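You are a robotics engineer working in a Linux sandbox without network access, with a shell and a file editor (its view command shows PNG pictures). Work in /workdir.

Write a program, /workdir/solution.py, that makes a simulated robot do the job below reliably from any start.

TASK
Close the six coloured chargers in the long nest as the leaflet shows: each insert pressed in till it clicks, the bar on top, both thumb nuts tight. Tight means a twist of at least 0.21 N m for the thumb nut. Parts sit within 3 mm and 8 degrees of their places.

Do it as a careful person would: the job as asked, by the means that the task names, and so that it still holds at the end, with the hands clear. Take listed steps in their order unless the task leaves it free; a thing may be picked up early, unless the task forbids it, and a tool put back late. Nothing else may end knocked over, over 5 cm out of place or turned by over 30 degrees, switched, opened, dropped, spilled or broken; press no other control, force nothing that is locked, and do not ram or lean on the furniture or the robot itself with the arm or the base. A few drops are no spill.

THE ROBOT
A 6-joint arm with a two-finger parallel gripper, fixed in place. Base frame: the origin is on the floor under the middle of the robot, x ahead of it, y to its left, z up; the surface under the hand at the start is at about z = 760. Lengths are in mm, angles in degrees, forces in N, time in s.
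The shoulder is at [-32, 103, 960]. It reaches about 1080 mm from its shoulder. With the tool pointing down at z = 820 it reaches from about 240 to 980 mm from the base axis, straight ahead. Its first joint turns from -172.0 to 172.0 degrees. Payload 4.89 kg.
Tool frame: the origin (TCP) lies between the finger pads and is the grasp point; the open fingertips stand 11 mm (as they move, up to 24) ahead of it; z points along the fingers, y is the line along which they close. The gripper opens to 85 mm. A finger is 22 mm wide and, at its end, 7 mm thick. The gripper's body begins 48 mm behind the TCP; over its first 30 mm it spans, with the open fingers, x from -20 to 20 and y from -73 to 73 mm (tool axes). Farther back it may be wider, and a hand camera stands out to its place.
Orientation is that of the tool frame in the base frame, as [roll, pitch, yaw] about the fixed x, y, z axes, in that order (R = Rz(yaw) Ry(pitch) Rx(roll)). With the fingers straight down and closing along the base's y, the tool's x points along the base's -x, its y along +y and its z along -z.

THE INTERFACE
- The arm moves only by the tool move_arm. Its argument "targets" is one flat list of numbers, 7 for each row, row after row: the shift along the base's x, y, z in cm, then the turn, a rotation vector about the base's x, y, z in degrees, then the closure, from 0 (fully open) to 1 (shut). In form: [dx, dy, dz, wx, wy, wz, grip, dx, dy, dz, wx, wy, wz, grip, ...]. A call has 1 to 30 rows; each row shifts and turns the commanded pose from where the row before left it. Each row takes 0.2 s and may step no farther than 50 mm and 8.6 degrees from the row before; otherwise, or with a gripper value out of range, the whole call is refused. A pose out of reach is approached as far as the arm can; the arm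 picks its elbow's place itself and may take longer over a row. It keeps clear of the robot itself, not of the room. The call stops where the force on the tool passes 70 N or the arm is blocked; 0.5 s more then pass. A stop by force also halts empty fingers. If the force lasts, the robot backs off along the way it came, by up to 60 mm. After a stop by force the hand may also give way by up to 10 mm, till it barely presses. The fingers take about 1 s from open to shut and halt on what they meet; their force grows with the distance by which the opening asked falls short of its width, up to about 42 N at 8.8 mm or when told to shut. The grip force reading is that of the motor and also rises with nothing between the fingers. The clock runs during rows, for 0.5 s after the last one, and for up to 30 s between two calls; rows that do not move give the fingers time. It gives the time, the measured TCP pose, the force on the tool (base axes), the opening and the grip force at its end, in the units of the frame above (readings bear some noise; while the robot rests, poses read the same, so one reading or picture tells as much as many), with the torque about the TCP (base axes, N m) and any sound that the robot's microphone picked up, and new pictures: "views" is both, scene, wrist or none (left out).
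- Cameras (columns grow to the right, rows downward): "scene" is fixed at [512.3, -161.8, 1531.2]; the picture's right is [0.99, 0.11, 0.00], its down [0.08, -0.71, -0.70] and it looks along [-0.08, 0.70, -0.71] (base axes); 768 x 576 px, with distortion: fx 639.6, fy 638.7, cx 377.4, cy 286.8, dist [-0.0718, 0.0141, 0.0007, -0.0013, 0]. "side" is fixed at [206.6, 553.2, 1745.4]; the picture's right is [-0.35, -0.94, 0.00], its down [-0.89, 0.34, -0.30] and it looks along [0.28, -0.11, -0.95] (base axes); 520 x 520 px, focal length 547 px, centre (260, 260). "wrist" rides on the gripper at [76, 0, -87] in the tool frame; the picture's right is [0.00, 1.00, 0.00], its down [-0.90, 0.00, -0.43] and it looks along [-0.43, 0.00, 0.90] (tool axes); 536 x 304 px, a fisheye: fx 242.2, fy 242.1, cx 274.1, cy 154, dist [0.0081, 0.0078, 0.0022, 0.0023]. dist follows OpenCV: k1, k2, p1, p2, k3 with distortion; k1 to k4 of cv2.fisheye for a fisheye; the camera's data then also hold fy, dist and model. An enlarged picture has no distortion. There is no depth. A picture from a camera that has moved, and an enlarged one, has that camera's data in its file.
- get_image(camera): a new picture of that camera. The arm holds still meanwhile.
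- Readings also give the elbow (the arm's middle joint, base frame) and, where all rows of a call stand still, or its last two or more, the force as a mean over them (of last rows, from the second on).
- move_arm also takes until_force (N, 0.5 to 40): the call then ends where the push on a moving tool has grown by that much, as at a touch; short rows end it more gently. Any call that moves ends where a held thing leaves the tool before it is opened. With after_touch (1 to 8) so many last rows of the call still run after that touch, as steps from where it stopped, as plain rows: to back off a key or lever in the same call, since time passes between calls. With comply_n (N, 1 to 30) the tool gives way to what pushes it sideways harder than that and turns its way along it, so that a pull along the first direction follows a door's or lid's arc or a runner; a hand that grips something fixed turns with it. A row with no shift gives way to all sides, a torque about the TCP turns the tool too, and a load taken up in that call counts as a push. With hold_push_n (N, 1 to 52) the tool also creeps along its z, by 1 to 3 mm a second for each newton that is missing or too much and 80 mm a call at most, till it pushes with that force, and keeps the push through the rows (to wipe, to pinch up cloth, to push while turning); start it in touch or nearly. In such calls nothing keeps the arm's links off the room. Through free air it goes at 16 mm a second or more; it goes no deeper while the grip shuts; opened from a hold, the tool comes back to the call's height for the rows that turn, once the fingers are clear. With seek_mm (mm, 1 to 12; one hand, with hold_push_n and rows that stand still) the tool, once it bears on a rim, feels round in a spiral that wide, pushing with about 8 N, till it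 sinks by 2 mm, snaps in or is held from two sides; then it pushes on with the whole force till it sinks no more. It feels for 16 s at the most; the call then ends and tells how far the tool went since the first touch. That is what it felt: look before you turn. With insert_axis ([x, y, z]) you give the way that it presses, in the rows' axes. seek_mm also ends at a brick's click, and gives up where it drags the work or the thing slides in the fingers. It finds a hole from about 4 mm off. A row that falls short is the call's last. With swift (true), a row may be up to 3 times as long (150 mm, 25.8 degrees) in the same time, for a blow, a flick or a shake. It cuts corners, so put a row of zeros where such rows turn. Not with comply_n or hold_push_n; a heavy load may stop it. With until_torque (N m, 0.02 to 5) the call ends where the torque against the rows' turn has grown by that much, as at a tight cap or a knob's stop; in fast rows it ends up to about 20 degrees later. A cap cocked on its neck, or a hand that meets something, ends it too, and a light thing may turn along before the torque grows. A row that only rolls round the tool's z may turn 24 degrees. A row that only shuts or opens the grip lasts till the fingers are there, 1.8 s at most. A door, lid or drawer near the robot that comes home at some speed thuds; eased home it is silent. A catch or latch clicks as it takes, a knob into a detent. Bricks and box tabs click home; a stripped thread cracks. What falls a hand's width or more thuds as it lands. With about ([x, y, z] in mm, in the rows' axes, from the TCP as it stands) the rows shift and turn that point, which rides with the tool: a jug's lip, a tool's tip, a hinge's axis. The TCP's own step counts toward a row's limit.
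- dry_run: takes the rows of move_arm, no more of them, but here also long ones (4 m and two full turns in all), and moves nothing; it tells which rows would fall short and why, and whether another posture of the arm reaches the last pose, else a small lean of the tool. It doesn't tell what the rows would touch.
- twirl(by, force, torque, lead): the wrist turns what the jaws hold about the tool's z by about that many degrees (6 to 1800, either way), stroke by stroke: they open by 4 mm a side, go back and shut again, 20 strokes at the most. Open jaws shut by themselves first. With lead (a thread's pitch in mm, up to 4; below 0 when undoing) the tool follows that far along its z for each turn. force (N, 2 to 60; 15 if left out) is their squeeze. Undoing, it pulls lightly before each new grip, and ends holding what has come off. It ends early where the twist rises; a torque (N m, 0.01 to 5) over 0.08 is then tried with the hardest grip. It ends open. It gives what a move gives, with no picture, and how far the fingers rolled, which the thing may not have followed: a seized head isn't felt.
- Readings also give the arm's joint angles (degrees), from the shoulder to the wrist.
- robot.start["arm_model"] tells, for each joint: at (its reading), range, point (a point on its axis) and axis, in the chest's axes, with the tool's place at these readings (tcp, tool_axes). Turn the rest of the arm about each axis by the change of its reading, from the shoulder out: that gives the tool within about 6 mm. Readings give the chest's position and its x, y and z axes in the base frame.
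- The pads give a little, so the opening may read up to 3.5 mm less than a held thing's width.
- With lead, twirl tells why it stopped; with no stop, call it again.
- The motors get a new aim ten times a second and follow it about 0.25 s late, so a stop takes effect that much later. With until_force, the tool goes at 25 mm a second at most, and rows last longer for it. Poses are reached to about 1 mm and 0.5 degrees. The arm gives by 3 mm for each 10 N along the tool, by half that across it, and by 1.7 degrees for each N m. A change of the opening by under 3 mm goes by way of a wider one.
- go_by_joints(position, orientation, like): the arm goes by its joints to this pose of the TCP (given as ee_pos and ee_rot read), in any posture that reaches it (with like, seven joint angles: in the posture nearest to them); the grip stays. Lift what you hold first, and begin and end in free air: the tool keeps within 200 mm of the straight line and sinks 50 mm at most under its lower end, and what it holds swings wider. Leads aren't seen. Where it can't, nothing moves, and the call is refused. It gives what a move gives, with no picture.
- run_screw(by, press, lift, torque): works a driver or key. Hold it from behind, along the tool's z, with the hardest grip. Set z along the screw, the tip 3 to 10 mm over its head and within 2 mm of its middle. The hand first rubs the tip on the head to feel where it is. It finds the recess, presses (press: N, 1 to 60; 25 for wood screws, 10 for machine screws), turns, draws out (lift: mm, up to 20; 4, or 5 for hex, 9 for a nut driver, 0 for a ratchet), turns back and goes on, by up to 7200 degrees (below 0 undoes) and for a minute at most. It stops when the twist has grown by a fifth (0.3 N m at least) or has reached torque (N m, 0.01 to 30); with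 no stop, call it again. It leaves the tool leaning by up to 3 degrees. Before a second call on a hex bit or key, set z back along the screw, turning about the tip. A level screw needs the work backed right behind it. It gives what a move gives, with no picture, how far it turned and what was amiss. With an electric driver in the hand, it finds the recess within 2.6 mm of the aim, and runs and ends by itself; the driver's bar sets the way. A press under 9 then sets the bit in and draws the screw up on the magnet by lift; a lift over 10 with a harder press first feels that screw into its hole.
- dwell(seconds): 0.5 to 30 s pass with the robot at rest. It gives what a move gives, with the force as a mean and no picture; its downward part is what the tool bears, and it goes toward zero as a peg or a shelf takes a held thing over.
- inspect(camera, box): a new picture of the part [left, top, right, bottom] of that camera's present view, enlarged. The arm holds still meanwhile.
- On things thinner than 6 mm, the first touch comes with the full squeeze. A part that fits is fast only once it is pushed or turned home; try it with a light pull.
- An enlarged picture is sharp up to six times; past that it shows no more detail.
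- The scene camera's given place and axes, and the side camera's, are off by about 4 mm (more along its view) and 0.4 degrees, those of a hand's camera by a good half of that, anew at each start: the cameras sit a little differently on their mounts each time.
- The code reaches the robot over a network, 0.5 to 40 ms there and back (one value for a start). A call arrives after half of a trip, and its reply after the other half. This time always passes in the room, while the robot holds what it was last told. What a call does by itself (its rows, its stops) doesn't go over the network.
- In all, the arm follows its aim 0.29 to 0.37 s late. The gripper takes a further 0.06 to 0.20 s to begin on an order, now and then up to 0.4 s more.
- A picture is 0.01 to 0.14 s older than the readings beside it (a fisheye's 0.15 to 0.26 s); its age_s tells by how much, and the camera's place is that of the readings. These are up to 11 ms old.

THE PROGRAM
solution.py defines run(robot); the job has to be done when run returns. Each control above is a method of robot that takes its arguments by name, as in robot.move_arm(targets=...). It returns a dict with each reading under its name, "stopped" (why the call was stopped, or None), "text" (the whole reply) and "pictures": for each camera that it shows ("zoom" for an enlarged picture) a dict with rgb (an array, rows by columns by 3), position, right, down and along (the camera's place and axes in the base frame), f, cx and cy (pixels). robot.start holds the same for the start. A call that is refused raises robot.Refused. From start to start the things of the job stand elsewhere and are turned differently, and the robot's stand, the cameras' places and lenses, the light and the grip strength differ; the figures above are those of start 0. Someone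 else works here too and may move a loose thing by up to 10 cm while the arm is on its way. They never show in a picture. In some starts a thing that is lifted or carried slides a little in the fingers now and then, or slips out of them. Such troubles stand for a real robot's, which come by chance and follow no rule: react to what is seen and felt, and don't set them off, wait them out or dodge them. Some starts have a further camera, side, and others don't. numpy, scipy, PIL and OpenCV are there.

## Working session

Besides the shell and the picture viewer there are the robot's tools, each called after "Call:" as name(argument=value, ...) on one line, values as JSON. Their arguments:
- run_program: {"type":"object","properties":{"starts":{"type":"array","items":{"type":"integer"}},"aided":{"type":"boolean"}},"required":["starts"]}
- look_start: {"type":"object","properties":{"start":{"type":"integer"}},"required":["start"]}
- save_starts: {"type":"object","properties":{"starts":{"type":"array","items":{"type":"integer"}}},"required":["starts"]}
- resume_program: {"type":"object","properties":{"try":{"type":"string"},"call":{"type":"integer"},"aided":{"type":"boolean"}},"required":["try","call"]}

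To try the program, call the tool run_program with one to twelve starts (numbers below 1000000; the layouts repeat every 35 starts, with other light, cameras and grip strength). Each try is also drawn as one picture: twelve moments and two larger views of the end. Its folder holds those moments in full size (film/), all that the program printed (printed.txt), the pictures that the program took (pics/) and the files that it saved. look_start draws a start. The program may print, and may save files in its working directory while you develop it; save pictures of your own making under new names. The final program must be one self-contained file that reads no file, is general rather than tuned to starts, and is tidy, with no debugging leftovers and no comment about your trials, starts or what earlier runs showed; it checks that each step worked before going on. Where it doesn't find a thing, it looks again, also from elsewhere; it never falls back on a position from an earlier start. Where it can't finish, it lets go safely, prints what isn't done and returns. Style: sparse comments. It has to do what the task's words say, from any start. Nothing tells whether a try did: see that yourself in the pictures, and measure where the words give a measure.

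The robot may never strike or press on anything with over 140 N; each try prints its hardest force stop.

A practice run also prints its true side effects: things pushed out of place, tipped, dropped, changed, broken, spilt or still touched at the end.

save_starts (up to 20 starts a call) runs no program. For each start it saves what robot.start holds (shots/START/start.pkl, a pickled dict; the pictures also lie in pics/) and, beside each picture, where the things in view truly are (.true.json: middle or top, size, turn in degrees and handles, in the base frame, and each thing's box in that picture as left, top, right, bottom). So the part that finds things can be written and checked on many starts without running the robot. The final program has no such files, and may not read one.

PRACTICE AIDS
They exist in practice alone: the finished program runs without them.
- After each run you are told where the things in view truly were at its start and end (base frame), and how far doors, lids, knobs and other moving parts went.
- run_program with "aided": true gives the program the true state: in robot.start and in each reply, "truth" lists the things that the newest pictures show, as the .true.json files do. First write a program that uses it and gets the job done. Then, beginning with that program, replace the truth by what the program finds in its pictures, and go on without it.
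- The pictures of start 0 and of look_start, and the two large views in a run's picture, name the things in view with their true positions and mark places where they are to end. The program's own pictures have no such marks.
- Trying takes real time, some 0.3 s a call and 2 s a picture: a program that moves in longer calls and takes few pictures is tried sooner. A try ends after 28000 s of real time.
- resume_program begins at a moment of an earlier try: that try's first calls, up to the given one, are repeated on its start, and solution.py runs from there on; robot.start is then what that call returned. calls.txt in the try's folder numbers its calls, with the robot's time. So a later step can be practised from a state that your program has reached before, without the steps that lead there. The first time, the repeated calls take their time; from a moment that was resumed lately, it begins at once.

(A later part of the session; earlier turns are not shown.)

```bash
cd /workdir && ls && wc -l src/* && cat src/a_head.py src/b_arm.py src/c_view.py
```

```text
dev
pics
runs
shots
solution.py
src
start0
  100 src/a_head.py
  134 src/b_arm.py
  329 src/c_view.py
  196 src/d_fit.py
  102 src/e_find.py
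   88 src/f_space.py
  151 src/g_grasp.py
  183 src/h_cell.py
  348 src/i_job.py
 1631 total
"""Close six chargers in the long nest: casings, inserts, clamp bar, thumb nuts."""
import copy

import cv2
import numpy as np
from scipy import ndimage
from scipy.spatial.transform import Rotation

BENCH = 760.0
X, Y, UP = np.eye(3)
UPRIGHT = np.eye(4)


class Trouble(Exception):
    """A step did not work."""


def first(items):
    return items[0]


def unit(v):
    v = np.asarray(v, float)
    return v / (np.linalg.norm(v, axis=-1, keepdims=True) + 1e-12)


def norm(v):
    return np.linalg.norm(v, axis=-1)


def dot(a, b):
    return np.sum(a * b, axis=-1)


def frame(at=(0, 0, 0), turn=(0, 0, 0)):
    """Poses from places and rotation vectors in degrees."""
    at, turn = np.broadcast_arrays(np.asarray(at, float), np.asarray(turn, float))
    T = np.zeros(at.shape[:-1] + (4, 4))
    T[..., :3, :3] = Rotation.from_rotvec(np.radians(turn.reshape(-1, 3))).as_matrix().reshape(T[..., :3, :3].shape)
    T[..., :3, 3] = at
    T[..., 3, 3] = 1
    return T


def shift(x=0.0, y=0.0, z=0.0):
    return frame(np.stack(np.broadcast_arrays(x, y, z), -1))


def rot(axis, degrees):
    return frame(turn=np.multiply.outer(degrees, np.eye(3)['xyz'.index(axis)]))


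def inv(T):
    return np.linalg.inv(T)


def place(T):
    return T[..., :3, 3]


def axis(T, name):
    return T[..., :3, 'xyz'.index(name)]


def apply(T, points):
    return points @ np.swapaxes(T[..., :3, :3], -1, -2) + (place(T)[..., None, :] if np.ndim(points) > 1 else place(T))


def turn_of(R):
    return Rotation.from_matrix(R[..., :3, :3]).as_rotvec(degrees=True)


def angle(a, b):
    return np.degrees(np.arccos(np.clip(dot(unit(a), unit(b)), -1, 1)))


def heading(v):
    return np.degrees(np.arctan2(v[..., 1], v[..., 0]))


def raised(T, height):
    return shift(z=height) @ T


def about(point, turn):
    return frame(point, turn) @ frame(-np.asarray(point, float))


def flat(x, y, z, yaw):
    return shift(x, y, z) @ rot('z', yaw)


def span(limit, step):
    return np.arange(-limit, limit + step / 2, step)


def grid(*ranges):
    return np.stack(np.meshgrid(*ranges, indexing='ij'), -1).reshape(-1, len(ranges)).astype(float)


# ---------------------------------------------------------------- arm

TOOL_DOWN = rot('y', 180)
MAX_OPENING = 85.0


def tip_ahead(opening):
    """How far the fingertips stand ahead of the TCP."""
    return np.sqrt(57.5 ** 2 - (opening / 2 - 5.5) ** 2) - 33.0


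class Arm:
    def __init__(self, robot):
        self.robot = robot
        self.closure = 0.0
        self.sounds = []
        self.read(robot.start)
        self.aim, self.checks = self.pose.copy(), 0
        model = robot.start['arm_model']
        points = np.array(model['point']) + robot.start['chest position']
        side = unit(model['axis'][1])
        in_plane = points - np.outer(points @ side, side)
        self.base = points[0]
        self.upper, self.fore = norm(in_plane[3] - in_plane[1]), norm(in_plane[4] - in_plane[3])
        self.offset = (points[5] - points[0]) @ side
        self.knuckle = abs((points[6] - points[5]) @ unit(model['axis'][5]))
        self.hand = norm(np.cross(np.array(model['tcp']) - model['point'][5], unit(model['axis'][5])))

    def read(self, reply):
        note(reply=reply, aim=getattr(self, 'aim', None))
        self.pose = frame(reply['ee_pos'])
        self.pose[:3, :3] = Rotation.from_euler('xyz', reply['ee_rot'], degrees=True).as_matrix()
        self.opening = reply['width']
        if reply.get('heard'):
            self.sounds.append(str(reply['heard']))
        return reply

    def reset_aim(self):
        self.aim, self.checks = self.pose.copy(), 0

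    def wrist(self, at, along):
        """The centres of the three wrist joints, from the tool inwards, and the second one's axis."""
        centre = at - self.hand * along
        out = centre - self.base
        bearing = np.arctan2(out[..., 1], out[..., 0]) - np.arcsin(self.offset / np.maximum(norm(out[..., :2]), 140))
        side = np.stack([-np.sin(bearing), np.cos(bearing), 0 * bearing], -1)
        link = unit(np.cross(along, side))
        return np.stack([centre, centre - self.knuckle * link, centre - self.knuckle * link - self.offset * side], -2), link

    def posture(self, T):
        """How far the arm is short of its full stretch, and the last joint's angle."""
        centres, link = self.wrist(place(T), axis(T, 'z'))
        back = -axis(T, 'x')
        return (self.upper + self.fore - norm(centres[..., 2, :] - self.base),
                np.degrees(np.arctan2(dot(np.cross(link, back), axis(T, 'z')), dot(link, back))))

    def reaches(self, T, margin=3.0):
        """Whether the pose is in reach without the upper arm leaning back at the robot's body."""
        slack, roll = self.posture(T)
        out = self.wrist(place(T), axis(T, 'z'))[0][..., 2, :] - self.base
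        bend = (self.upper ** 2 + dot(out, out) - self.fore ** 2) / (2 * self.upper * norm(out))
        return (slack > margin) & (np.degrees(np.arccos(np.clip(bend, -1, 1))) < angle(out, UP) + 8) & (np.abs(roll) < 168)

    def eased(self, T):
        """The pose, leaned towards the base as far as it takes to reach it."""
        if self.posture(T)[0] > 3:
            return T
        across = unit(np.cross(place(T) - self.base, UP))
        poses = frame(place(T), np.outer(np.arange(0, 45, 0.25), across)) @ frame(-place(T)) @ T
        return poses[np.argmax(self.posture(poses)[0] > 3)]

    def pose_at(self, at, along, roll):
        link = self.wrist(at, along)[1]
        roll = np.radians(roll)[..., None]
        x = -(np.cos(roll) * link + np.sin(roll) * np.cross(along, link))
        T = frame(at)
        T[..., :3, :3] = np.stack(np.broadcast_arrays(x, np.cross(along, x), along), -1)
        return T

    def path(self, start, goal, step=45.0, swing=8.0):
        """Poses along a straight line, with the last joint turning inside its range."""
        rolls = self.posture(np.stack([start, goal]))[1]
        count = max(1, int(np.ceil(norm(place(goal) - place(start)) / step)))
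        while True:
            s = np.linspace(0, 1, count + 1)[:, None]
            poses = self.pose_at(place(start) * (1 - s) + place(goal) * s,
                                 unit(axis(start, 'z') * (1 - s) + axis(goal, 'z') * s),
                                 rolls[0] + (rolls[1] - rolls[0]) * s[:, 0])
            if norm(turn_of(poses[1:] @ inv(poses[:-1]))).max() <= swing:
                return list(poses[1:])
            count += 1

    def send(self, poses, **options):
        """Runs through the poses; returns why it stopped, if it did."""
        for start in range(0, len(poses), 30):
            rows = []
            for T in poses[start:start + 30]:
                # The controller rounds each row, so the aim is kept by the rounded rows.
                move, turn = (place(T) - place(self.aim)).round(1), turn_of(T @ inv(self.aim)).round(1)
                self.aim = frame(move) @ about(place(self.aim), turn) @ self.aim
                rows += [*move / 10, *turn, self.closure]
            reply = self.read(self.robot.move_arm(targets=[float(v) for v in rows], **options))
            short = 'out of reach' in reply['text'] or norm(place(self.pose) - place(self.aim)) > 15
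            stopped = reply['stopped'] or ('the arm fell short' if short else None)
            if stopped:
                self.reset_aim()
                return stopped
        return None

    def move(self, *goals, step=45.0, rest=0, **options):
        poses = [self.aim]
        for goal in goals:
            for pose in self.path(poses[-1], self.eased(goal), step):
                poses += self.path(poses[-1], self.eased(pose), 48, 8.3)
        return self.send(poses[1:] + poses[-1:] * rest, **options)

    def feel(self, goal, force, step=3.0):
        """Moves slowly until a touch; returns whether there was one."""
        line, checks = np.array([self.aim] + self.path(self.aim, goal, 0.2)), self.checks
        stopped = self.move(goal, step=step, until_force=force)
        if not stopped:
            # Slow moves leave little friction error, so they show where the controller's aim is.
            self.checks += 1
            self.aim = frame((place(self.pose) - place(self.aim)) / (self.checks * np.array([1, 1, 0]) + 1.8)) @ self.aim
        elif "row's line" in stopped:
            self.aim, self.checks = line[norm(place(line) - place(self.pose)).argmin()], checks
        return bool(stopped)

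    def ask(self, opening):
        self.closure = float(np.clip(1 - opening / MAX_OPENING, 0, 1))

    def grip(self, opening):
        self.ask(opening)
        self.send([self.aim])
# ---------------------------------------------------------------- shapes

TINTS = {'pale': (190, 190, 195), 'dark': (55, 55, 55), 'green': (45, 115, 70), 'brass': (200, 165, 85),
         'red': (165, 45, 40), 'yellow': (200, 165, 35), 'blue': (45, 90, 170)}
TONES = list(TINTS)
LOG_TINTS = np.log(np.array(list(TINTS.values())) + 10.0)
BRIGHTER = unit([1, 1, 1])
AGAINST_ANY = unit(LOG_TINTS - LOG_TINTS.mean(1, keepdims=True))
AGAINST_ANY[:4] = BRIGHTER, unit([0, -1, -0.5]), unit([-0.3, 1, 0.2]), unit([1, 0.7, 0])


def rounded(length, width, radius=0.0, at=(0, 0), facets=6):
    """Corners of a rounded rectangle, anticlockwise."""
    corners = []
    for k, sign in enumerate(((1, 1), (-1, 1), (-1, -1), (1, -1))):
        t = np.radians(90 * k + np.linspace(0, 90, facets + 1))
        corners += list(np.multiply(sign, [length / 2 - radius, width / 2 - radius])
                        + radius * np.stack([np.cos(t), np.sin(t)], 1))
    corners = np.array(corners)
    return corners[norm(corners - np.roll(corners, 1, 0)) > 1e-6] + at


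def lifted(xy, z):
    return np.c_[xy, np.broadcast_to(z, len(xy))]


def box_planes(low, high, T=UPRIGHT):
    return np.c_[np.r_[np.eye(3), -np.eye(3)], np.r_[-np.array(high), low]] @ inv(T)


def blocked(planes, points, eye):
    """Which points a convex body hides from the eye."""
    near, far = points @ planes[:, :3].T + planes[:, 3] + 0.2, planes[:, :3] @ eye + planes[:, 3] + 0.2
    crossing = near / (near - far + 1e-9)
    enter = np.where(near > 0, np.where(far > 0, 2, crossing), 0).max(1)
    return enter < np.where((far > 0) & (near <= 0), crossing, 1).min(1)


class Shape:
    """Convex blocks, with sample points on their edges and coloured faces."""

    def __init__(self, name, pitch=2.0):
        self.name, self.pitch = name, pitch
        self.blocks, self.corners = [], np.zeros((0, 3))
        self.edges, self.spots = np.zeros((0, 21)), np.zeros((0, 7))

    def add_edge(self, points, along, face, out, other, tones, sharp, T):
        """An edge between a face and the other one that lies beyond it, towards `out`."""
        one, two = (TONES.index(tone) for tone in tones)
        change = unit(LOG_TINTS[one] - LOG_TINTS[two]) if one != two else BRIGHTER
        columns = [apply(T, points)] + [np.asarray(v, float) @ T[:3, :3].T for v in (along, face, out, other)]
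        columns += [change, [one, two, sharp]]
        self.edges = np.r_[self.edges, np.hstack([np.broadcast_to(c, points.shape) for c in columns])]

    def add_spots(self, points, normal, tone, T):
        normal = np.broadcast_to(np.asarray(normal) @ T[:3, :3].T, points.shape)
        self.spots = np.r_[self.spots, np.c_[apply(T, points), normal, np.full(len(points), TONES.index(tone))]]

    def around(self, outline):
        steps = np.roll(outline, -1, 0) - outline
        ends = np.cumsum(norm(steps))
        count = max(8, int(ends[-1] / self.pitch))
        s = (np.arange(count) + 0.5) / count * ends[-1]
        k = np.searchsorted(ends, s)
        along = lifted(unit(steps[k]), 0)
        return outline[k] + steps[k] - along[:, :2] * (ends[k] - s)[:, None], along, np.cross(along, UP)

    def within(self, outline, margin=1.0):
        low, high = outline.min(0) + margin, outline.max(0) - margin
        step = min(1.7 * self.pitch, np.sqrt(np.prod(high - low) / 12))
        points = grid(*(np.linspace(a, b, max(2, int((b - a) / step) + 1)) for a, b in zip(low, high)))
        contour = outline.astype(np.float32)
        return points[[cv2.pointPolygonTest(contour, tuple(p), True) > margin - 0.01 for p in points]]

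    def prism(self, outline, bottom, top, tone, side=None, T=UPRIGHT, sharp=True, ends=2):
        side = side or tone
        xy, along, out = self.around(outline)
        for z, face in ((top, UP), (bottom, -UP))[:ends]:
            self.add_edge(lifted(xy, z), along, face, out, out, (tone, side), sharp, T)
            self.add_spots(lifted(self.within(outline), z), face, tone, T)
        normals = np.cross(lifted(unit(np.roll(outline, -1, 0) - outline), 0), UP)
        levels = np.linspace(bottom, top, 2 * max(1, int((top - bottom) / self.pitch)) + 1)[1::2]
        for corner, before, after in zip(outline, np.roll(normals, 1, 0), normals):
            self.add_edge(lifted([corner] * len(levels), levels), UP, before, np.cross(UP, before), after,
                          (side, side), False, T)
        for z in levels[::2]:
            self.add_spots(lifted(xy[::2], z), out[::2], side, T)
        walls = np.c_[normals, -dot(normals[:, :2], outline)]
        self.blocks.append(np.r_[walls, [[0, 0, 1, -top], [0, 0, -1, bottom]]] @ inv(T))
        self.corners = np.r_[self.corners, apply(T, np.r_[lifted(outline, bottom), lifted(outline, top)])]
        return self

    def patch(self, outline, z, tone, ground, T=UPRIGHT, filled=True):
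        """A flat mark or opening on a face."""
        xy, along, out = self.around(outline)
        self.add_edge(lifted(xy, z), along, UP, -out, UP, (ground, tone), True, T)
        contour, local = outline.astype(np.float32), apply(inv(T), self.spots[:, :3])
        self.spots = self.spots[[abs(p[2] - z) > 0.5 or cv2.pointPolygonTest(contour, tuple(p[:2]), True) < -0.8
                                 for p in local]]
        if filled:
            self.add_spots(lifted(self.within(outline), z), UP, tone, T)
        return self

    @property
    def bounds(self):
        return self.corners.min(0), self.corners.max(0)

    @property
    def middle(self):
        return np.mean(self.bounds, 0)

    def contours(self, eye):
        """Edges that show from the eye: point, direction, way out, expected change of colour inwards."""
        point, along, face, out, other, change, (one, two, sharp) = (*np.split(self.edges[:, :18], 6, 1),
                                                                     self.edges[:, 18:].astype(int).T)
        sight = unit(eye - point)
        front, beyond = dot(face, sight) > 0, dot(other, sight) > 0
        crease = front & beyond
        wide = np.minimum(dot(face, sight), dot(other, sight)) > 0.15
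        keep = np.where(crease, (sharp > 0) & wide, front | beyond)
        keep |= crease & ~wide & (sharp > 0) & (dot(face, sight) > 0.3)
        change = np.where((crease & wide)[:, None], change, AGAINST_ANY[np.where(front, one, two)])
        keep[keep] = ~self.hides(point[keep], eye)
        return point[keep], along[keep], np.where(front[:, None], out, face)[keep], change[keep]

    def faces(self, eye):
        point, normal, tone = self.spots[:, :3], self.spots[:, 3:6], self.spots[:, 6].astype(int)
        keep = dot(normal, unit(eye - point)) > 0.25
        keep[keep] = ~self.hides(point[keep], eye)
        return point[keep], tone[keep]

    def hides(self, points, eye):
        return np.any([blocked(planes, points, eye) for planes in self.blocks], 0)


def casing_shape(colour):
    """Origin in the mouth; of the pins, only the narrow sides shine."""
    shape = Shape(colour + ' casing').prism(rounded(39.3, 20.4, 10.2), -40, 0, colour)
    shape.patch(rounded(36.3, 17.5, 8.75), 0, colour, colour)
    for x, side in grid([-6.35, 6.35], [1, -1]):
        T = shift(x, 3.15 * side, -48.5) @ rot('x', -90 * side)
        shape.patch(rounded(1.3, 16), 0, 'pale', 'dark', T, filled=False)
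        shape.add_spots(grid([0], span(6, 3), [0]), UP, 'pale', T)
    shape.corners = np.r_[shape.corners, lifted(rounded(14, 6), -57)]
    shape.blocks.append(box_planes((-7, -3, -57), (7, 3, -40)))
    return shape


def insert_shape():
    """Origin on the cap; the yellow transformer faces +y, the green board -y."""
    shape = Shape('insert').prism(rounded(37, 15.9, 7.95), -2.9, 0, 'pale', sharp=False)
    shape.patch(rounded(12, 4.8), 0, 'dark', 'pale', filled=False)
    shape.prism(rounded(29.4, 12.5), -35.3, -2.9, 'dark', sharp=False, ends=0)
    shape.prism(rounded(33, 13.3), -36.6, -35.3, 'green', sharp=False)
    shape.patch(rounded(12.8, 12.4, at=(-2.05, 22.75)), 6.25, 'yellow', 'dark', rot('x', -90))
    shape.patch(rounded(27, 31, at=(0, -19)), 6.25, 'green', 'dark', rot('x', 90))
    shape.corners = np.r_[shape.corners, [[-11, 0, -39.5]]]
    return shape


def nut_shape():
    """The knurl mirrors its surroundings, so it counts as brass only where it is seen head-on."""
    shape = Shape('thumb nut').prism(rounded(29.2, 29.2, 14.6), -11, 0, 'brass', 'dark')
    shape.prism(rounded(16, 16, 8), -16, -11, 'brass', 'dark')
    shape.spots[:, 3:5] *= 0.28
    shape.spots[:, 6] = TONES.index('brass')
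    for z, T in ((0, UPRIGHT), (16, rot('x', 180))):
        shape.patch(rounded(9.2, 9.2, 4.6), z, 'dark', 'brass', T, filled=False)
    return shape


def bar_shape():
    """Origin on top; the edges that show lie a little lower."""
    shape = Shape('bar', 3.0).prism(rounded(320, 26), -12, -2, 'pale')
    for x in (-STUD, STUD):
        shape.patch(rounded(10, 10, 5, (x, 0)), -2, 'dark', 'pale', filled=False)
    return shape


def nest_shape():
    shape = Shape('nest', 4.0).prism(rounded(330, 70, 4, facets=2), -NEST_HEIGHT, 0, 'pale', 'dark')
    shape.edges, shape.spots = shape.edges[shape.edges[:, 2] > -1], shape.spots[shape.spots[:, 2] > -1]
    for x in POCKETS:
        shape.patch(rounded(24.5, 43.3, 12.25, (x, 0)), 0, 'pale', 'pale', filled=False)
    for x in (-STUD, STUD):
        shape.blocks += [box_planes((x - 9, -9, 0), (x + 9, 9, 28)), box_planes((x - 5, -5, 0), (x + 5, 5, 52))]
    return shape


def tray_shape():
    shape = Shape('tray', 8.0).prism(rounded(350, 200, 10, facets=2), -TRAY_HEIGHT, 0, 'dark')
    for x in TRAY_PITCH * (np.arange(6) - 2.5):
        shape.patch(rounded(15, 34, at=(x, 0)), 0, 'dark', 'dark', filled=False)
        shape.patch(rounded(22, 41, at=(x, -66)), 0, 'dark', 'dark', filled=False)
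    return shape


NEST_HEIGHT, TRAY_HEIGHT, TRAY_PITCH, STUD = 41.0, 28.0, 46.0, 142.0
POCKETS = 38.0 * (np.arange(6) - 2.5)
ORDER = ('blue', 'red', 'yellow', 'yellow', 'blue', 'red')
CASINGS = {colour: casing_shape(colour) for colour in ORDER}
INSERT, NUT, BAR, NEST, TRAY = insert_shape(), nut_shape(), bar_shape(), nest_shape(), tray_shape()
LEAFLET = Shape('leaflet', 8.0).prism(rounded(420, 297, at=(0, 148.5)), -3, 0, 'pale')
SCREW_MACHINE = Shape('screw machine', 200.0).prism(rounded(400, 1000, at=(610, 0)), -TRAY_HEIGHT, 450, 'pale')


class Thing:
    def __init__(self, shape, pose):
        self.shape, self.pose, self.score = shape, pose, 1.0

    @property
    def middle(self):
        return apply(self.pose, self.shape.middle)

    @property
    def corners(self):
        return apply(self.pose, self.shape.corners)

    def hides(self, points, eye):
        back = inv(self.pose)
        return self.shape.hides(apply(back, points), apply(back, eye))

    def takes_in(self, other):
        local, (low, high) = apply(inv(self.pose), other.middle), self.shape.bounds
        return np.all((local > low - 5) & (local < high + 5))


class Rider(Thing):
    """A thing that goes where its carrier goes."""

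    def __init__(self, shape, pose, carrier):
        self.carrier = carrier
        super().__init__(shape, pose)

    @property
    def pose(self):
        return self.carrier.pose @ self.local

    @pose.setter
    def pose(self, pose):
        self.local = inv(self.carrier.pose) @ pose


def finger_boxes(opening):
    tip, gap = tip_ahead(opening), opening / 2
    boxes = [((-11, gap, tip - 38), (11, gap + 7, tip)), ((-9, gap, tip - 38), (9, gap + 13, tip - 6)),
             ((-14, gap + 1, tip - 60), (14, gap + 27, tip - 38)), ((-20, 0, -95), (20, 60 + gap / 3, -52))]
    return boxes + [((low[0], -high[1], low[2]), (high[0], -low[1], high[2])) for low, high in boxes]


# ---------------------------------------------------------------- pictures

class Mount:
    """A camera's error of place, shared by its pictures."""

    def __init__(self):
        self.error = np.eye(4)


def ramp(x, low, high):
    return np.clip((x - low) / (high - low), 0, 1)


def likeness(rgb):
    """How well colours pass for each of the tones."""
    r, g, b = np.moveaxis(np.log(rgb + 10.0), -1, 0)
    light = rgb.max(-1)
    grey = ramp(np.maximum(np.abs(r - g), np.abs(g - b)), 0.4, 0.2)
    golden = ramp(r - g, -0.25, -0.1) * ramp(r - g, 0.55, 0.35)
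    glare = 0.7 * ramp(rgb[..., :2].min(-1), 185, 220)
    return np.stack([grey * ramp(light, 60, 130), ramp(g - r, 0.45, 0.2) * ramp(r - b, 0.5, 0.3) * ramp(light, 160, 110),
                     ramp(g - r, 0.1, 0.3) * ramp(g - b, -0.05, 0.08),
                     np.maximum(golden * ramp(r - b, 0.25, 0.45), glare), ramp(r - g, 0.3, 0.55),
                     np.maximum(golden * ramp(g - b, 0.25, 0.6), glare * ramp(g, 5.45, 5.55) / 2),
                     ramp(b - r, 0.25, 0.5) * ramp(b - g, 0.05, 0.2)], -1)


class View:
    def __init__(self, picture, mount, tool=None, opening=0.0):
        self.rgb, self.mount = picture['rgb'], mount
        self.fingers = [box_planes(np.subtract(low, 1), np.add(high, 1), tool) for low, high in finger_boxes(opening + 3)
                        if tool is not None]
        u, _, vt = np.linalg.svd(np.stack([picture['right'], picture['down'], picture['along']], 1))
        self.given = frame(picture['position'])
        self.given[:3, :3] = u @ vt
        self.focal = np.array([picture['f'], picture.get('fy', picture['f'])])
        self.centre = np.array([picture['cx'], picture['cy']])
        self.model, self.dist = picture.get('model'), picture.get('dist')
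        self.size = np.array(self.rgb.shape[1::-1])

    @property
    def camera(self):
        return self.given @ self.mount.error

    def pixels(self, local):
        xy = local[..., :2] / np.maximum(local[..., 2:], 1.0)
        if self.model == 'fisheye':
            r = norm(xy)[..., None] + 1e-9
            t = np.arctan(r)
            xy = xy / r * t * (1 + sum(k * t ** (2 * i + 2) for i, k in enumerate(self.dist)))
        elif self.model:
            r2 = np.minimum(dot(xy, xy), 2.0)[..., None]
            xy = xy * (1 + self.dist[0] * r2 + self.dist[1] * r2 ** 2)
        return xy * self.focal + self.centre

    def project(self, points):
        camera = self.camera
        return self.pixels((points - place(camera)) @ camera[:3, :3])

    def scale(self, point):
        """Pixels per mm."""
        return self.focal[0] / norm(point - place(self.camera))

    def holds(self, points, border=3):
        uv = self.project(points)
        return np.all((uv > border) & (uv < self.size - 1 - border), -1)

    def shows(self, points, others=()):
        seen, eye = self.holds(points), place(self.camera)
        for planes in self.fingers:
            seen[seen] = ~blocked(planes, points[seen], eye)
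        for thing in others:
            seen[seen] = ~thing.hides(points[seen], eye)
        return seen

    def colours(self, uv):
        uv = np.asarray(uv, np.float32)
        return cv2.remap(self.rgb, uv[..., 0], uv[..., 1], cv2.INTER_LINEAR,
                         borderMode=cv2.BORDER_REPLICATE).astype(np.float32)
```

```bash
cd /workdir && cat src/d_fit.py src/e_find.py src/f_space.py
```

```text
# ---------------------------------------------------------------- fitting shapes to pictures

PROFILE = np.linspace(-1, 1, 41)


def edge_strength(step, change):
    """Steps of log colour, weighed against the expected change."""
    size = np.maximum(dot(step, change), 0.3 * norm(step))
    return size ** 2 / (size ** 2 + 0.2 ** 2)


def neighbours(thing, others):
    """The things that can stand in front of this one."""
    def radius(t):
        return norm(t.shape.corners - t.shape.middle).max()
    return [t for t in others if t is not thing and norm(t.middle - thing.middle) < radius(t) + radius(thing) + 25]


def trace(thing, view, others, reach):
    """The thing's visible edges, and the picture's edge strength across each, out to `reach` mm."""
    points, along, out, change = thing.shape.contours(apply(inv(thing.pose), place(view.camera)))
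    points, along, out = apply(thing.pose, points), along @ thing.pose[:3, :3].T, out @ thing.pose[:3, :3].T
    seen = view.shows(points, others) & (norm(np.cross(along, unit(points - place(view.camera)))) > 0.25)
    if seen.sum() < 6:
        return None
    points, along, out, change = points[seen], along[seen], out[seen], change[seen]
    uv, scale = view.project(points), view.scale(points.mean(0))
    along = unit(view.project(points + 0.1 * along) - uv)
    across = along[:, ::-1] * [1, -1]
    across *= np.where(dot(across, view.project(points + 0.1 * out) - uv) > 0, 1, -1)[:, None]
    step = reach * scale * (PROFILE[1] - PROFILE[0])
    span = max(1, int(round(1.8 / step)))
    offsets = step * np.arange(-(len(PROFILE) // 2) - span, len(PROFILE) // 2 + span + 1)
    line = uv[:, None] + offsets[:, None] * across[:, None]
    rgb = (view.colours(line + 0.8 * along[:, None]) + view.colours(line - 0.8 * along[:, None])) / 2
    slope = norm(ndimage.gaussian_filter1d(rgb, max(0.6, 0.7 / step), axis=1, order=1, mode='nearest')) + 1e-3
    crest = (slope / ndimage.maximum_filter1d(slope, 2 * span + 1, axis=1))[:, span:-span] ** 4
    logs = np.log(rgb + 10)
    return points, across / scale, crest * edge_strength(logs[:, :-2 * span] - logs[:, 2 * span:], change[:, None]), scale


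def motions(points, basis):
    """How points move for small shifts (mm) and turns (degrees) of a frame."""
    axes = basis[:3, :3].T[:, None]
    return np.concatenate([np.broadcast_to(axes, (3, *points.shape)), np.radians(np.cross(axes, points - place(basis)))])


def best_sample(strength, weight, slopes, reach, spread, rounds=4, count=400):
    """A wide random search for the small motion that puts the most edges on edges."""
    random = np.random.default_rng(0)
    rows, centre, width = np.arange(len(strength)), np.zeros(len(spread)), spread
    for blur in np.geomspace(3, 1, rounds):
        soft = np.pad(ndimage.gaussian_filter1d(ndimage.maximum_filter1d(strength, int(blur) | 1, axis=1), blur, axis=1)
                      * weight[:, None], ((0, 0), (1, 1)), mode='mean')
        tries = centre + width * random.standard_normal((count, len(spread)))
        tries[0] = centre
        index = np.clip((tries @ slopes.T / reach + 1) * (len(PROFILE) // 2) + 1.5, 0, len(PROFILE) + 1).astype(int)
        merit = soft[rows, index].sum(1) / weight.sum() - 0.002 * np.sum((tries / spread) ** 2, 1)
        best = tries[np.argsort(-merit)[:count // 25]]
        centre, width = best[:4].mean(0), 1.2 * best.std(0)
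    return centre


def fit(thing, views, others=(), spread=(2, 2, 2, 3, 3, 3), basis=None, reaches=(4.0, 2.0), mount=None):
    """Moves the thing until its edges lie on those in the views; can also correct the camera's mount."""
    basis = frame(thing.middle) if basis is None else basis
    spread = np.r_[spread, [2.5, 2.5, 2.5, 0.3, 0.3, 0.3] if mount else []] + 1e-3
    others, moved = neighbours(thing, others), np.zeros(len(spread))
    for level, reach in enumerate(reaches):
        strength, weight, slopes = [], [], []
        for view in views:
            traced = trace(thing, view, others, reach)
            if traced:
                points, across, values, scale = traced
                moves = motions(points, basis)
                if mount:
                    moves = np.r_[moves, -motions(points, view.camera) * (view.mount is mount)]
                slopes.append(dot(view.project(points + 0.1 * moves) - view.project(points), across).T / 0.1)
                strength.append(values)
                weight.append(np.full(len(points), min(scale, 5.0)))
        if not strength:
            break
        strength, weight, slopes = np.concatenate(strength), np.concatenate(weight), np.concatenate(slopes)
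        change = best_sample(strength, weight, slopes, reach, spread) if level == 0 else np.zeros(len(spread))
        for width in reach * np.geomspace(0.2, 0.1, 6):
            gap = reach * PROFILE - (slopes @ change)[:, None]
            pull = strength ** 2 * np.exp(-0.5 * (gap / width) ** 2)
            trust = 0.1 * weight ** 2 * pull.max(1)
            target = (pull * gap).sum(1) / (pull.sum(1) + 1e-6)
            change += np.linalg.solve(slopes.T @ (trust[:, None] * slopes) + np.diag(spread ** -2.0),
                                      slopes.T @ (trust * target) - (moved + change) / spread ** 2)
        moved += change
        thing.pose = basis @ frame(change[:3], change[3:6]) @ inv(basis) @ thing.pose
        if mount:
            mount.error = mount.error @ frame(change[6:9], change[9:])
    return thing


def rating(thing, views, others=(), doubt=10):
    """The share of the thing's visible edges that the views bear out, times that of its colours."""
    others = neighbours(thing, others)
    edges, tones = np.zeros(2), np.zeros((len(TONES), 2))
    for view in views:
        scale = view.scale(thing.middle)
        traced = trace(thing, view, others, 2 * (0.25 + 0.9 / scale))
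        if not traced:
            continue
        edges += scale * np.array([traced[2][:, np.abs(PROFILE) <= 0.5].max(1).sum(), len(traced[2])])
        points, tone = thing.shape.faces(apply(inv(thing.pose), place(view.camera)))
        points = apply(thing.pose, points)
        seen = view.shows(points, others)
        if seen.any():
            alike = likeness(view.colours(view.project(points[seen])[None])[0])[np.arange(seen.sum()), tone[seen]]
            np.add.at(tones, tone[seen], scale * np.c_[alike, np.ones(len(alike))])
    weight = np.sqrt(tones[:, 1])
    return edges[0] / (edges[1] + doubt) * (weight @ (tones[:, 0] / (tones[:, 1] + 1e-6))) / (weight.sum() + 1e-6)


class Plan:
    """A picture redrawn as seen from above on a level plane, for matching top views of shapes."""

    def __init__(self, view, centre, half, cell):
        self.view, self.centre, self.cell = view, centre, cell
        self.count = int(half / cell)
        steps = cell * np.arange(-self.count, self.count + 1)
        points = centre + lifted(grid(steps, steps), 0)
        size = (len(steps), len(steps))
        blur = 0.4 * cell * view.scale(centre)
        uv = view.project(points).reshape(*size, 2).astype(np.float32)
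        rgb = cv2.remap(cv2.GaussianBlur(view.rgb, (0, 0), blur), uv[..., 0], uv[..., 1], cv2.INTER_LINEAR,
                        borderMode=cv2.BORDER_REPLICATE).astype(np.float32)
        coarse = points.reshape(*size, 3)[4::8, 4::8]
        free = view.shows(coarse.reshape(-1, 3)) | ~view.holds(coarse.reshape(-1, 3))
        self.valid = view.holds(points).reshape(size) & (cv2.resize(np.uint8(free.reshape(coarse.shape[:2])), size) > 0)
        self.tones = likeness(rgb)
        self.slopes = np.stack(np.gradient(np.log(rgb + 10), axis=(0, 1))) * 2.5
        self.layers = {}

    def layer(self, key):
        if key not in self.layers:
            if isinstance(key, int):
                values = self.tones[..., key]
            else:
                turn = np.radians(22.5 * key[0])
                inwards = -(np.cos(turn) * self.slopes[0] + np.sin(turn) * self.slopes[1]) @ np.float32(key[1:])
                sideways = (np.sin(turn) * self.slopes[0] - np.cos(turn) * self.slopes[1]) @ np.float32(key[1:])
                size = np.maximum(inwards - 1.5 * np.abs(sideways), 0) ** 2
                values = cv2.dilate(np.float32(size / (size + 0.15 ** 2)), np.ones((3, 3), np.uint8))
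            values = np.pad(np.where(self.valid, values * 100, 20).astype(np.uint16), 80, constant_values=20)
            self.layers[key] = [[values[i::2, j::2].copy() for j in (0, 1)] for i in (0, 1)]
        return self.layers[key]

    def tally(self, points, keys):
        total = np.zeros((self.count, self.count), np.uint16)
        for (i, j), key in zip(np.rint(points[:, :2] / self.cell).astype(int) + 80, keys):
            total += self.layer(key)[i % 2][j % 2][i // 2:i // 2 + self.count, j // 2:j // 2 + self.count]
        return total / np.float32(100 * len(points))

    def matches(self, shape, rest, yaws, count, least):
        """Likely poses of a shape that rests as given, with its top in this plane."""
        eye = apply(inv(rest), 1e4 * UP)
        (points, _, out, change), (spots, tone) = shape.contours(eye), shape.faces(eye)
        top = apply(rest, shape.corners)[:, 2].max()
        middle = np.r_[apply(rest, shape.middle)[:2], top]
        some, few = slice(None, None, len(points) // 60 + 1), slice(None, None, len(spots) // 30 + 1)
        best, best_yaw = np.zeros((2, self.count, self.count), np.float32)
        for yaw in yaws:
            T = rot('z', yaw) @ frame(-middle) @ rest
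            sectors = np.rint(heading(out[some] @ T[:3, :3].T) / 22.5).astype(int) % 16
            score = self.tally(apply(T, points[some]), [(s, *c) for s, c in zip(sectors, change[some].round(2))])
            score *= self.tally(apply(T, spots[few]), tone[few].tolist())
            best_yaw[score > best] = yaw
            best = np.maximum(best, score)
        peaks = np.argwhere((best == ndimage.maximum_filter(best, 7)) & (best > least))
        peaks = sorted(map(tuple, peaks), key=lambda p: -best[p])[:count]
        return [(best[p], frame(self.centre + self.cell * np.r_[2 * np.array(p) - self.count, 0])
                 @ rot('z', best_yaw[p]) @ frame(-middle) @ rest) for p in peaks]


def better_flip(thing, views, others):
    """An insert or a nut has much the same outline the other way round; a nut's collar shows only faintly."""
    if thing.shape not in (INSERT, NUT):
        return thing
    turn, lean = (rot('z', 180), 0) if thing.shape is INSERT else (about((0, 0, -5.5), (0, 180, 0)), 0.05)
    return max((thing, Thing(thing.shape, thing.pose @ turn)), key=lambda t: rating(t, views, others) - lean * t.pose[2, 2])


def best_fit(shape, poses, views, others, spread, reaches=(4.0, 2.0), enough=1.0):
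    """Fits from each starting pose until one is good enough: (rating, thing)."""
    best = (-1.0, None)
    for pose in poses:
        thing = better_flip(fit(Thing(shape, pose), views, others, spread, reaches=reaches), views, others)
        best = max(best, (rating(thing, views, others), thing), key=first)
        if best[0] > enough:
            break
    return best
# ---------------------------------------------------------------- finding things

HALF_TURN, FULL_TURN = np.arange(0, 180, 10), np.arange(0, 360, 10)


def ways_to_rest(shape, fallen):
    """Attitude, yaws to try, and the height of the top over the bench for a part on bench, tray or nest."""
    def lying(name, turns, height, yaws=FULL_TURN):
        return [(rot(name, turn), yaws, height + np.array([0, TRAY_HEIGHT, NEST_HEIGHT])) for turn in turns]

    if shape is INSERT:
        return [(UPRIGHT, HALF_TURN, (38, 49, 68))] + lying('x', (87, -87), 16.5) + fallen * lying('y', (87, -87), 37)
    if shape is NUT:
        return [(UPRIGHT, [0], (16, 42, 57))] + fallen * (lying('x', [180], 16, [0]) + lying('x', [90], 29.2))
    return [(UPRIGHT, HALF_TURN, (57, 62, 65))] + lying('x', [90], 20.4)


def on_level(view, point, z):
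    eye = place(view.camera)
    return eye + (point - eye) * (z - eye[2]) / (point[2] - eye[2])


def aimed_at(view, z):
    camera = view.camera
    return on_level(view, apply(camera, np.r_[(view.size / 2 - view.centre) / view.focal, 1]), z)


def covers(thing, point, margin=0.0):
    local, corners = apply(inv(thing.pose), point)[..., :2], thing.shape.corners[:, :2]
    return np.all((local > corners.min(0) - margin) & (local < corners.max(0) + margin), -1)


def find_large(shape, height, views, half, others=()):
    """The best match for the tray, the nest or the bar, with its rating."""
    cell = 2.5 if shape is BAR else 3.5
    yaws = np.arange(0, 360 if shape is TRAY else 180, 2.5)
    found = []
    for view in views:
        plan = Plan(view, aimed_at(view, height), half, cell)
        for _, pose in plan.matches(shape, UPRIGHT, yaws, 3, 0.1):
            thing = fit(Thing(shape, pose), [view], others, (6, 6, 0, 0, 0, 1.5), reaches=(14, 7))
            found.append((rating(thing, [view], others), thing))
    return max(found, key=first, default=(0.0, None))


def find_bar(views, bench, others):
    """The bar, as a list of at most one (rating, thing)."""
    guess = find_large(BAR, bench + TRAY_HEIGHT + 8, views, 220)[1]
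    if not guess:
        return []
    levels = [bench + 12, bench + TRAY_HEIGHT + 11, bench + NEST_HEIGHT + 12]
    slid = [raised(guess.pose, z - guess.pose[2, 3]) for z in levels]
    guess = best_fit(BAR, slid, views, others, (4, 4, 4, 1, 2, 2), (14, 5))[1]
    slid = sorted(guess.pose @ shift(span(150, 3)), key=lambda pose: -rating(Thing(BAR, pose), views, others))
    return [best_fit(BAR, slid[:2], views, others, (2, 2, 2, 1, 0.5, 1))]


def sticker_seen(nest, views):
    """How yellow the middle of the nest's -y wall looks, along all of the sticker's length."""
    points = apply(nest, grid(span(34, 2), [-35], [-12, -21.5]))
    shares = [likeness(view.colours(view.project(points)[None])[0])[:, TONES.index('yellow')] * view.shows(points)
              for view in views if apply(inv(nest), place(view.camera))[1] < -70]
    return np.median(np.max(shares, 0)) if shares else 0.0


def fit_leaflet(leaflet, views, spread, reaches):
    """Fits the paper's outline, with the printed lines closed over."""
    views = [copy.copy(view) for view in views]
    for view in views:
        view.rgb = cv2.morphologyEx(view.rgb, cv2.MORPH_CLOSE, np.ones((5, 5), np.uint8))
    return fit(leaflet, views, (), (spread, spread, 0, 1, 0, spread / 6), leaflet.pose @ rot('x', -60), reaches)


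def find_parts(shapes, views, bench, tray, nest, others, fallen):
    """Candidates for the loose parts, as (rating, thing)."""
    guesses = []
    for view in views:
        half = 0.55 * view.size[0] / view.scale(aimed_at(view, bench))
        plans = [Plan(view, aimed_at(view, bench + height), half, 1.0) for height in (17, 48)]
        for shape in shapes:
            for rest, yaws, tops in ways_to_rest(shape, fallen):
                plan = plans[rest is UPRIGHT]
                for score, pose in plan.matches(shape, rest, yaws, 8 if rest is UPRIGHT else 4, 0.3):
                    top = np.r_[apply(pose, shape.middle)[:2], plan.centre[2]]
                    for support, height in enumerate(tops):
                        at = on_level(view, top, bench + height)
                        if support == (2 if covers(nest, at, -3) else 1 if covers(tray, at, -6) else 0):
                            guesses.append((score, Thing(shape, frame(at - top) @ pose)))
    found, tried = [], []
    for _, thing in sorted(guesses, key=lambda g: -g[0]):
        if any(t.shape is thing.shape and norm(t.middle - thing.middle) < 7
               and angle(axis(t.pose, 'z'), axis(thing.pose, 'z')) < 25 for t in tried):
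            continue
        tried.append(Thing(thing.shape, thing.pose))
        near = [view for view in views if view.holds(thing.middle, -10)]
        standing = thing.shape is INSERT and axis(thing.pose, 'z')[2] > 0.5
        tilt = 12 if standing else 3
        fit(thing, near, others, (2, 2, 2, tilt, tilt, 4), frame(place(thing.pose)) if standing else None, (5, 3))
        if standing:
            thing = better_flip(thing, near, others)
        found.append((rating(thing, near, others), thing))
    return found
# ---------------------------------------------------------------- free space

class Relief:
    """Heights over the bench, in cells of 1 mm, of all that the arm has to keep clear of."""
    SIZE = 1040

    def __init__(self, origin, heights=None):
        self.origin, self.grown = origin, {}
        self.heights = np.zeros((self.SIZE, self.SIZE), np.int16) if heights is None else heights.astype(np.int16)

    def plus(self, things):
        relief = Relief(self.origin, self.heights)
        for thing in things:
            corners = thing.corners[:, :2] - self.origin[:2]
            low, high = np.clip([corners.min(0), corners.max(0) + 2], 0, self.SIZE).astype(int)
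            window = relief.heights[low[0]:high[0], low[1]:high[1]]
            cells = grid(*map(np.arange, low, high)).astype(np.float32)
            for planes in thing.shape.blocks:
                planes = np.float32(planes @ inv(thing.pose) @ frame(self.origin))
                slope = np.where(np.abs(planes[:, 2]) < 1e-4, np.float32(1e-4), planes[:, 2])
                levels = -(planes[:, :2] @ cells.T + planes[:, 3:]) / slope[:, None]
                top, bottom = levels[slope > 0].min(0), levels[slope < 0].max(0)
                window[:] = np.maximum(window, np.where(top > bottom, np.clip(top + 0.5, 0, 999), 0).reshape(window.shape))
        return relief

    def minus(self, thing, margin):
        """Without the low clutter that was this thing."""
        near = cv2.dilate(Relief(self.origin).plus([thing]).heights, np.ones((2 * margin + 1,) * 2, np.uint8)) > 0
        return Relief(self.origin, np.where(near & (self.heights < 50), 0, self.heights))

    def shrunk(self):
        """A hopeful relief, for a last try by touch."""
        return Relief(self.origin - 1.2 * UP, cv2.erode(self.heights, np.ones((5, 5), np.uint8)))

    def under(self, points, margin=0):
        """The height of the highest thing within the margin of each point."""
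        if margin not in self.grown:
            square = int(0.42 * margin)
            heights = cv2.dilate(self.heights, np.ones((2 * square + 1,) * 2, np.uint8))
            self.grown[margin] = cv2.dilate(heights, cv2.getStructuringElement(cv2.MORPH_CROSS, (3, 3)),
                                            iterations=margin - square)
        cells = np.clip(points[..., :2] - self.origin[:2] + 0.5, 0, self.SIZE - 1).astype(np.int32)
        return self.grown[margin][cells[..., 0], cells[..., 1]]

    def overlap(self, points, margin=0, over=0.0):
        """How far each set of points has to rise to be clear."""
        heights = self.under(points, margin)
        return (heights + over * (heights > 0) + self.origin[2] - points[..., 2]).max(-1)


def ground_seen(view, things, bench):
    """For each pixel, the height down to which its ray is free; 255 where it meets something unknown."""
    logs = np.log(cv2.GaussianBlur(view.rgb, (0, 0), 1.0).astype(np.float32) + 10)
    green = logs[..., 1] - logs[..., 0] - 0.5 * np.maximum(logs[..., 2] - logs[..., 1], 0)
    busy = norm(np.concatenate(np.gradient(logs, axis=(0, 1)), -1)) > 0.13
    strange = cv2.morphologyEx(np.uint8((green < 0.17) | busy), cv2.MORPH_CLOSE, np.ones((7, 7), np.uint8))
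    ground = 255 * strange
    for thing in things:
        if np.all(apply(inv(view.camera), thing.corners)[:, 2] > 20):
            hull = cv2.convexHull(np.int32(view.project(thing.corners)))
            top = 0 if thing.shape is LEAFLET else int(np.clip(thing.corners[:, 2].max() - bench, 0, 254))
            cv2.polylines(cv2.fillConvexPoly(ground, hull, top), [hull], True, top, 11)
    return ground


def clutter(origin, views, things, before=None):
    """The relief of the other things on the bench: what no view shows to be empty, out of what was there before."""
    step = 2 if before else 4
    cells = np.arange(0, Relief.SIZE, step) + step // 2
    floor = origin + lifted(grid(cells, cells), 0)
    grounds = [ground_seen(view, things, origin[2]) for view in views]
    heights = np.zeros(len(floor), np.uint8)
    for level in range(4, 45, 6):
        left = np.flatnonzero(before.under(floor) >= level) if before else np.arange(len(floor))
        met = np.full(len(floor), bool(before))
        for view, ground in zip(views, grounds):
            points = floor[left] + level * UP
            seen = view.shows(points)
            u, v = view.project(points[seen]).astype(int).T
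            met[left[seen]] |= ground[v, u] == 255
            seen[seen] = ground[v, u] < level
            left = left[~seen]
        heights[left[met[left]]] = level + 3
    for thing in things:
        if thing.shape in (TRAY, NEST):
            heights[covers(thing, floor, 14)] = 0
    heights = ndimage.grey_opening(heights.reshape(len(cells), -1), 2)
    return Relief(origin, np.kron(heights, np.ones((step, step), np.uint8)))
```

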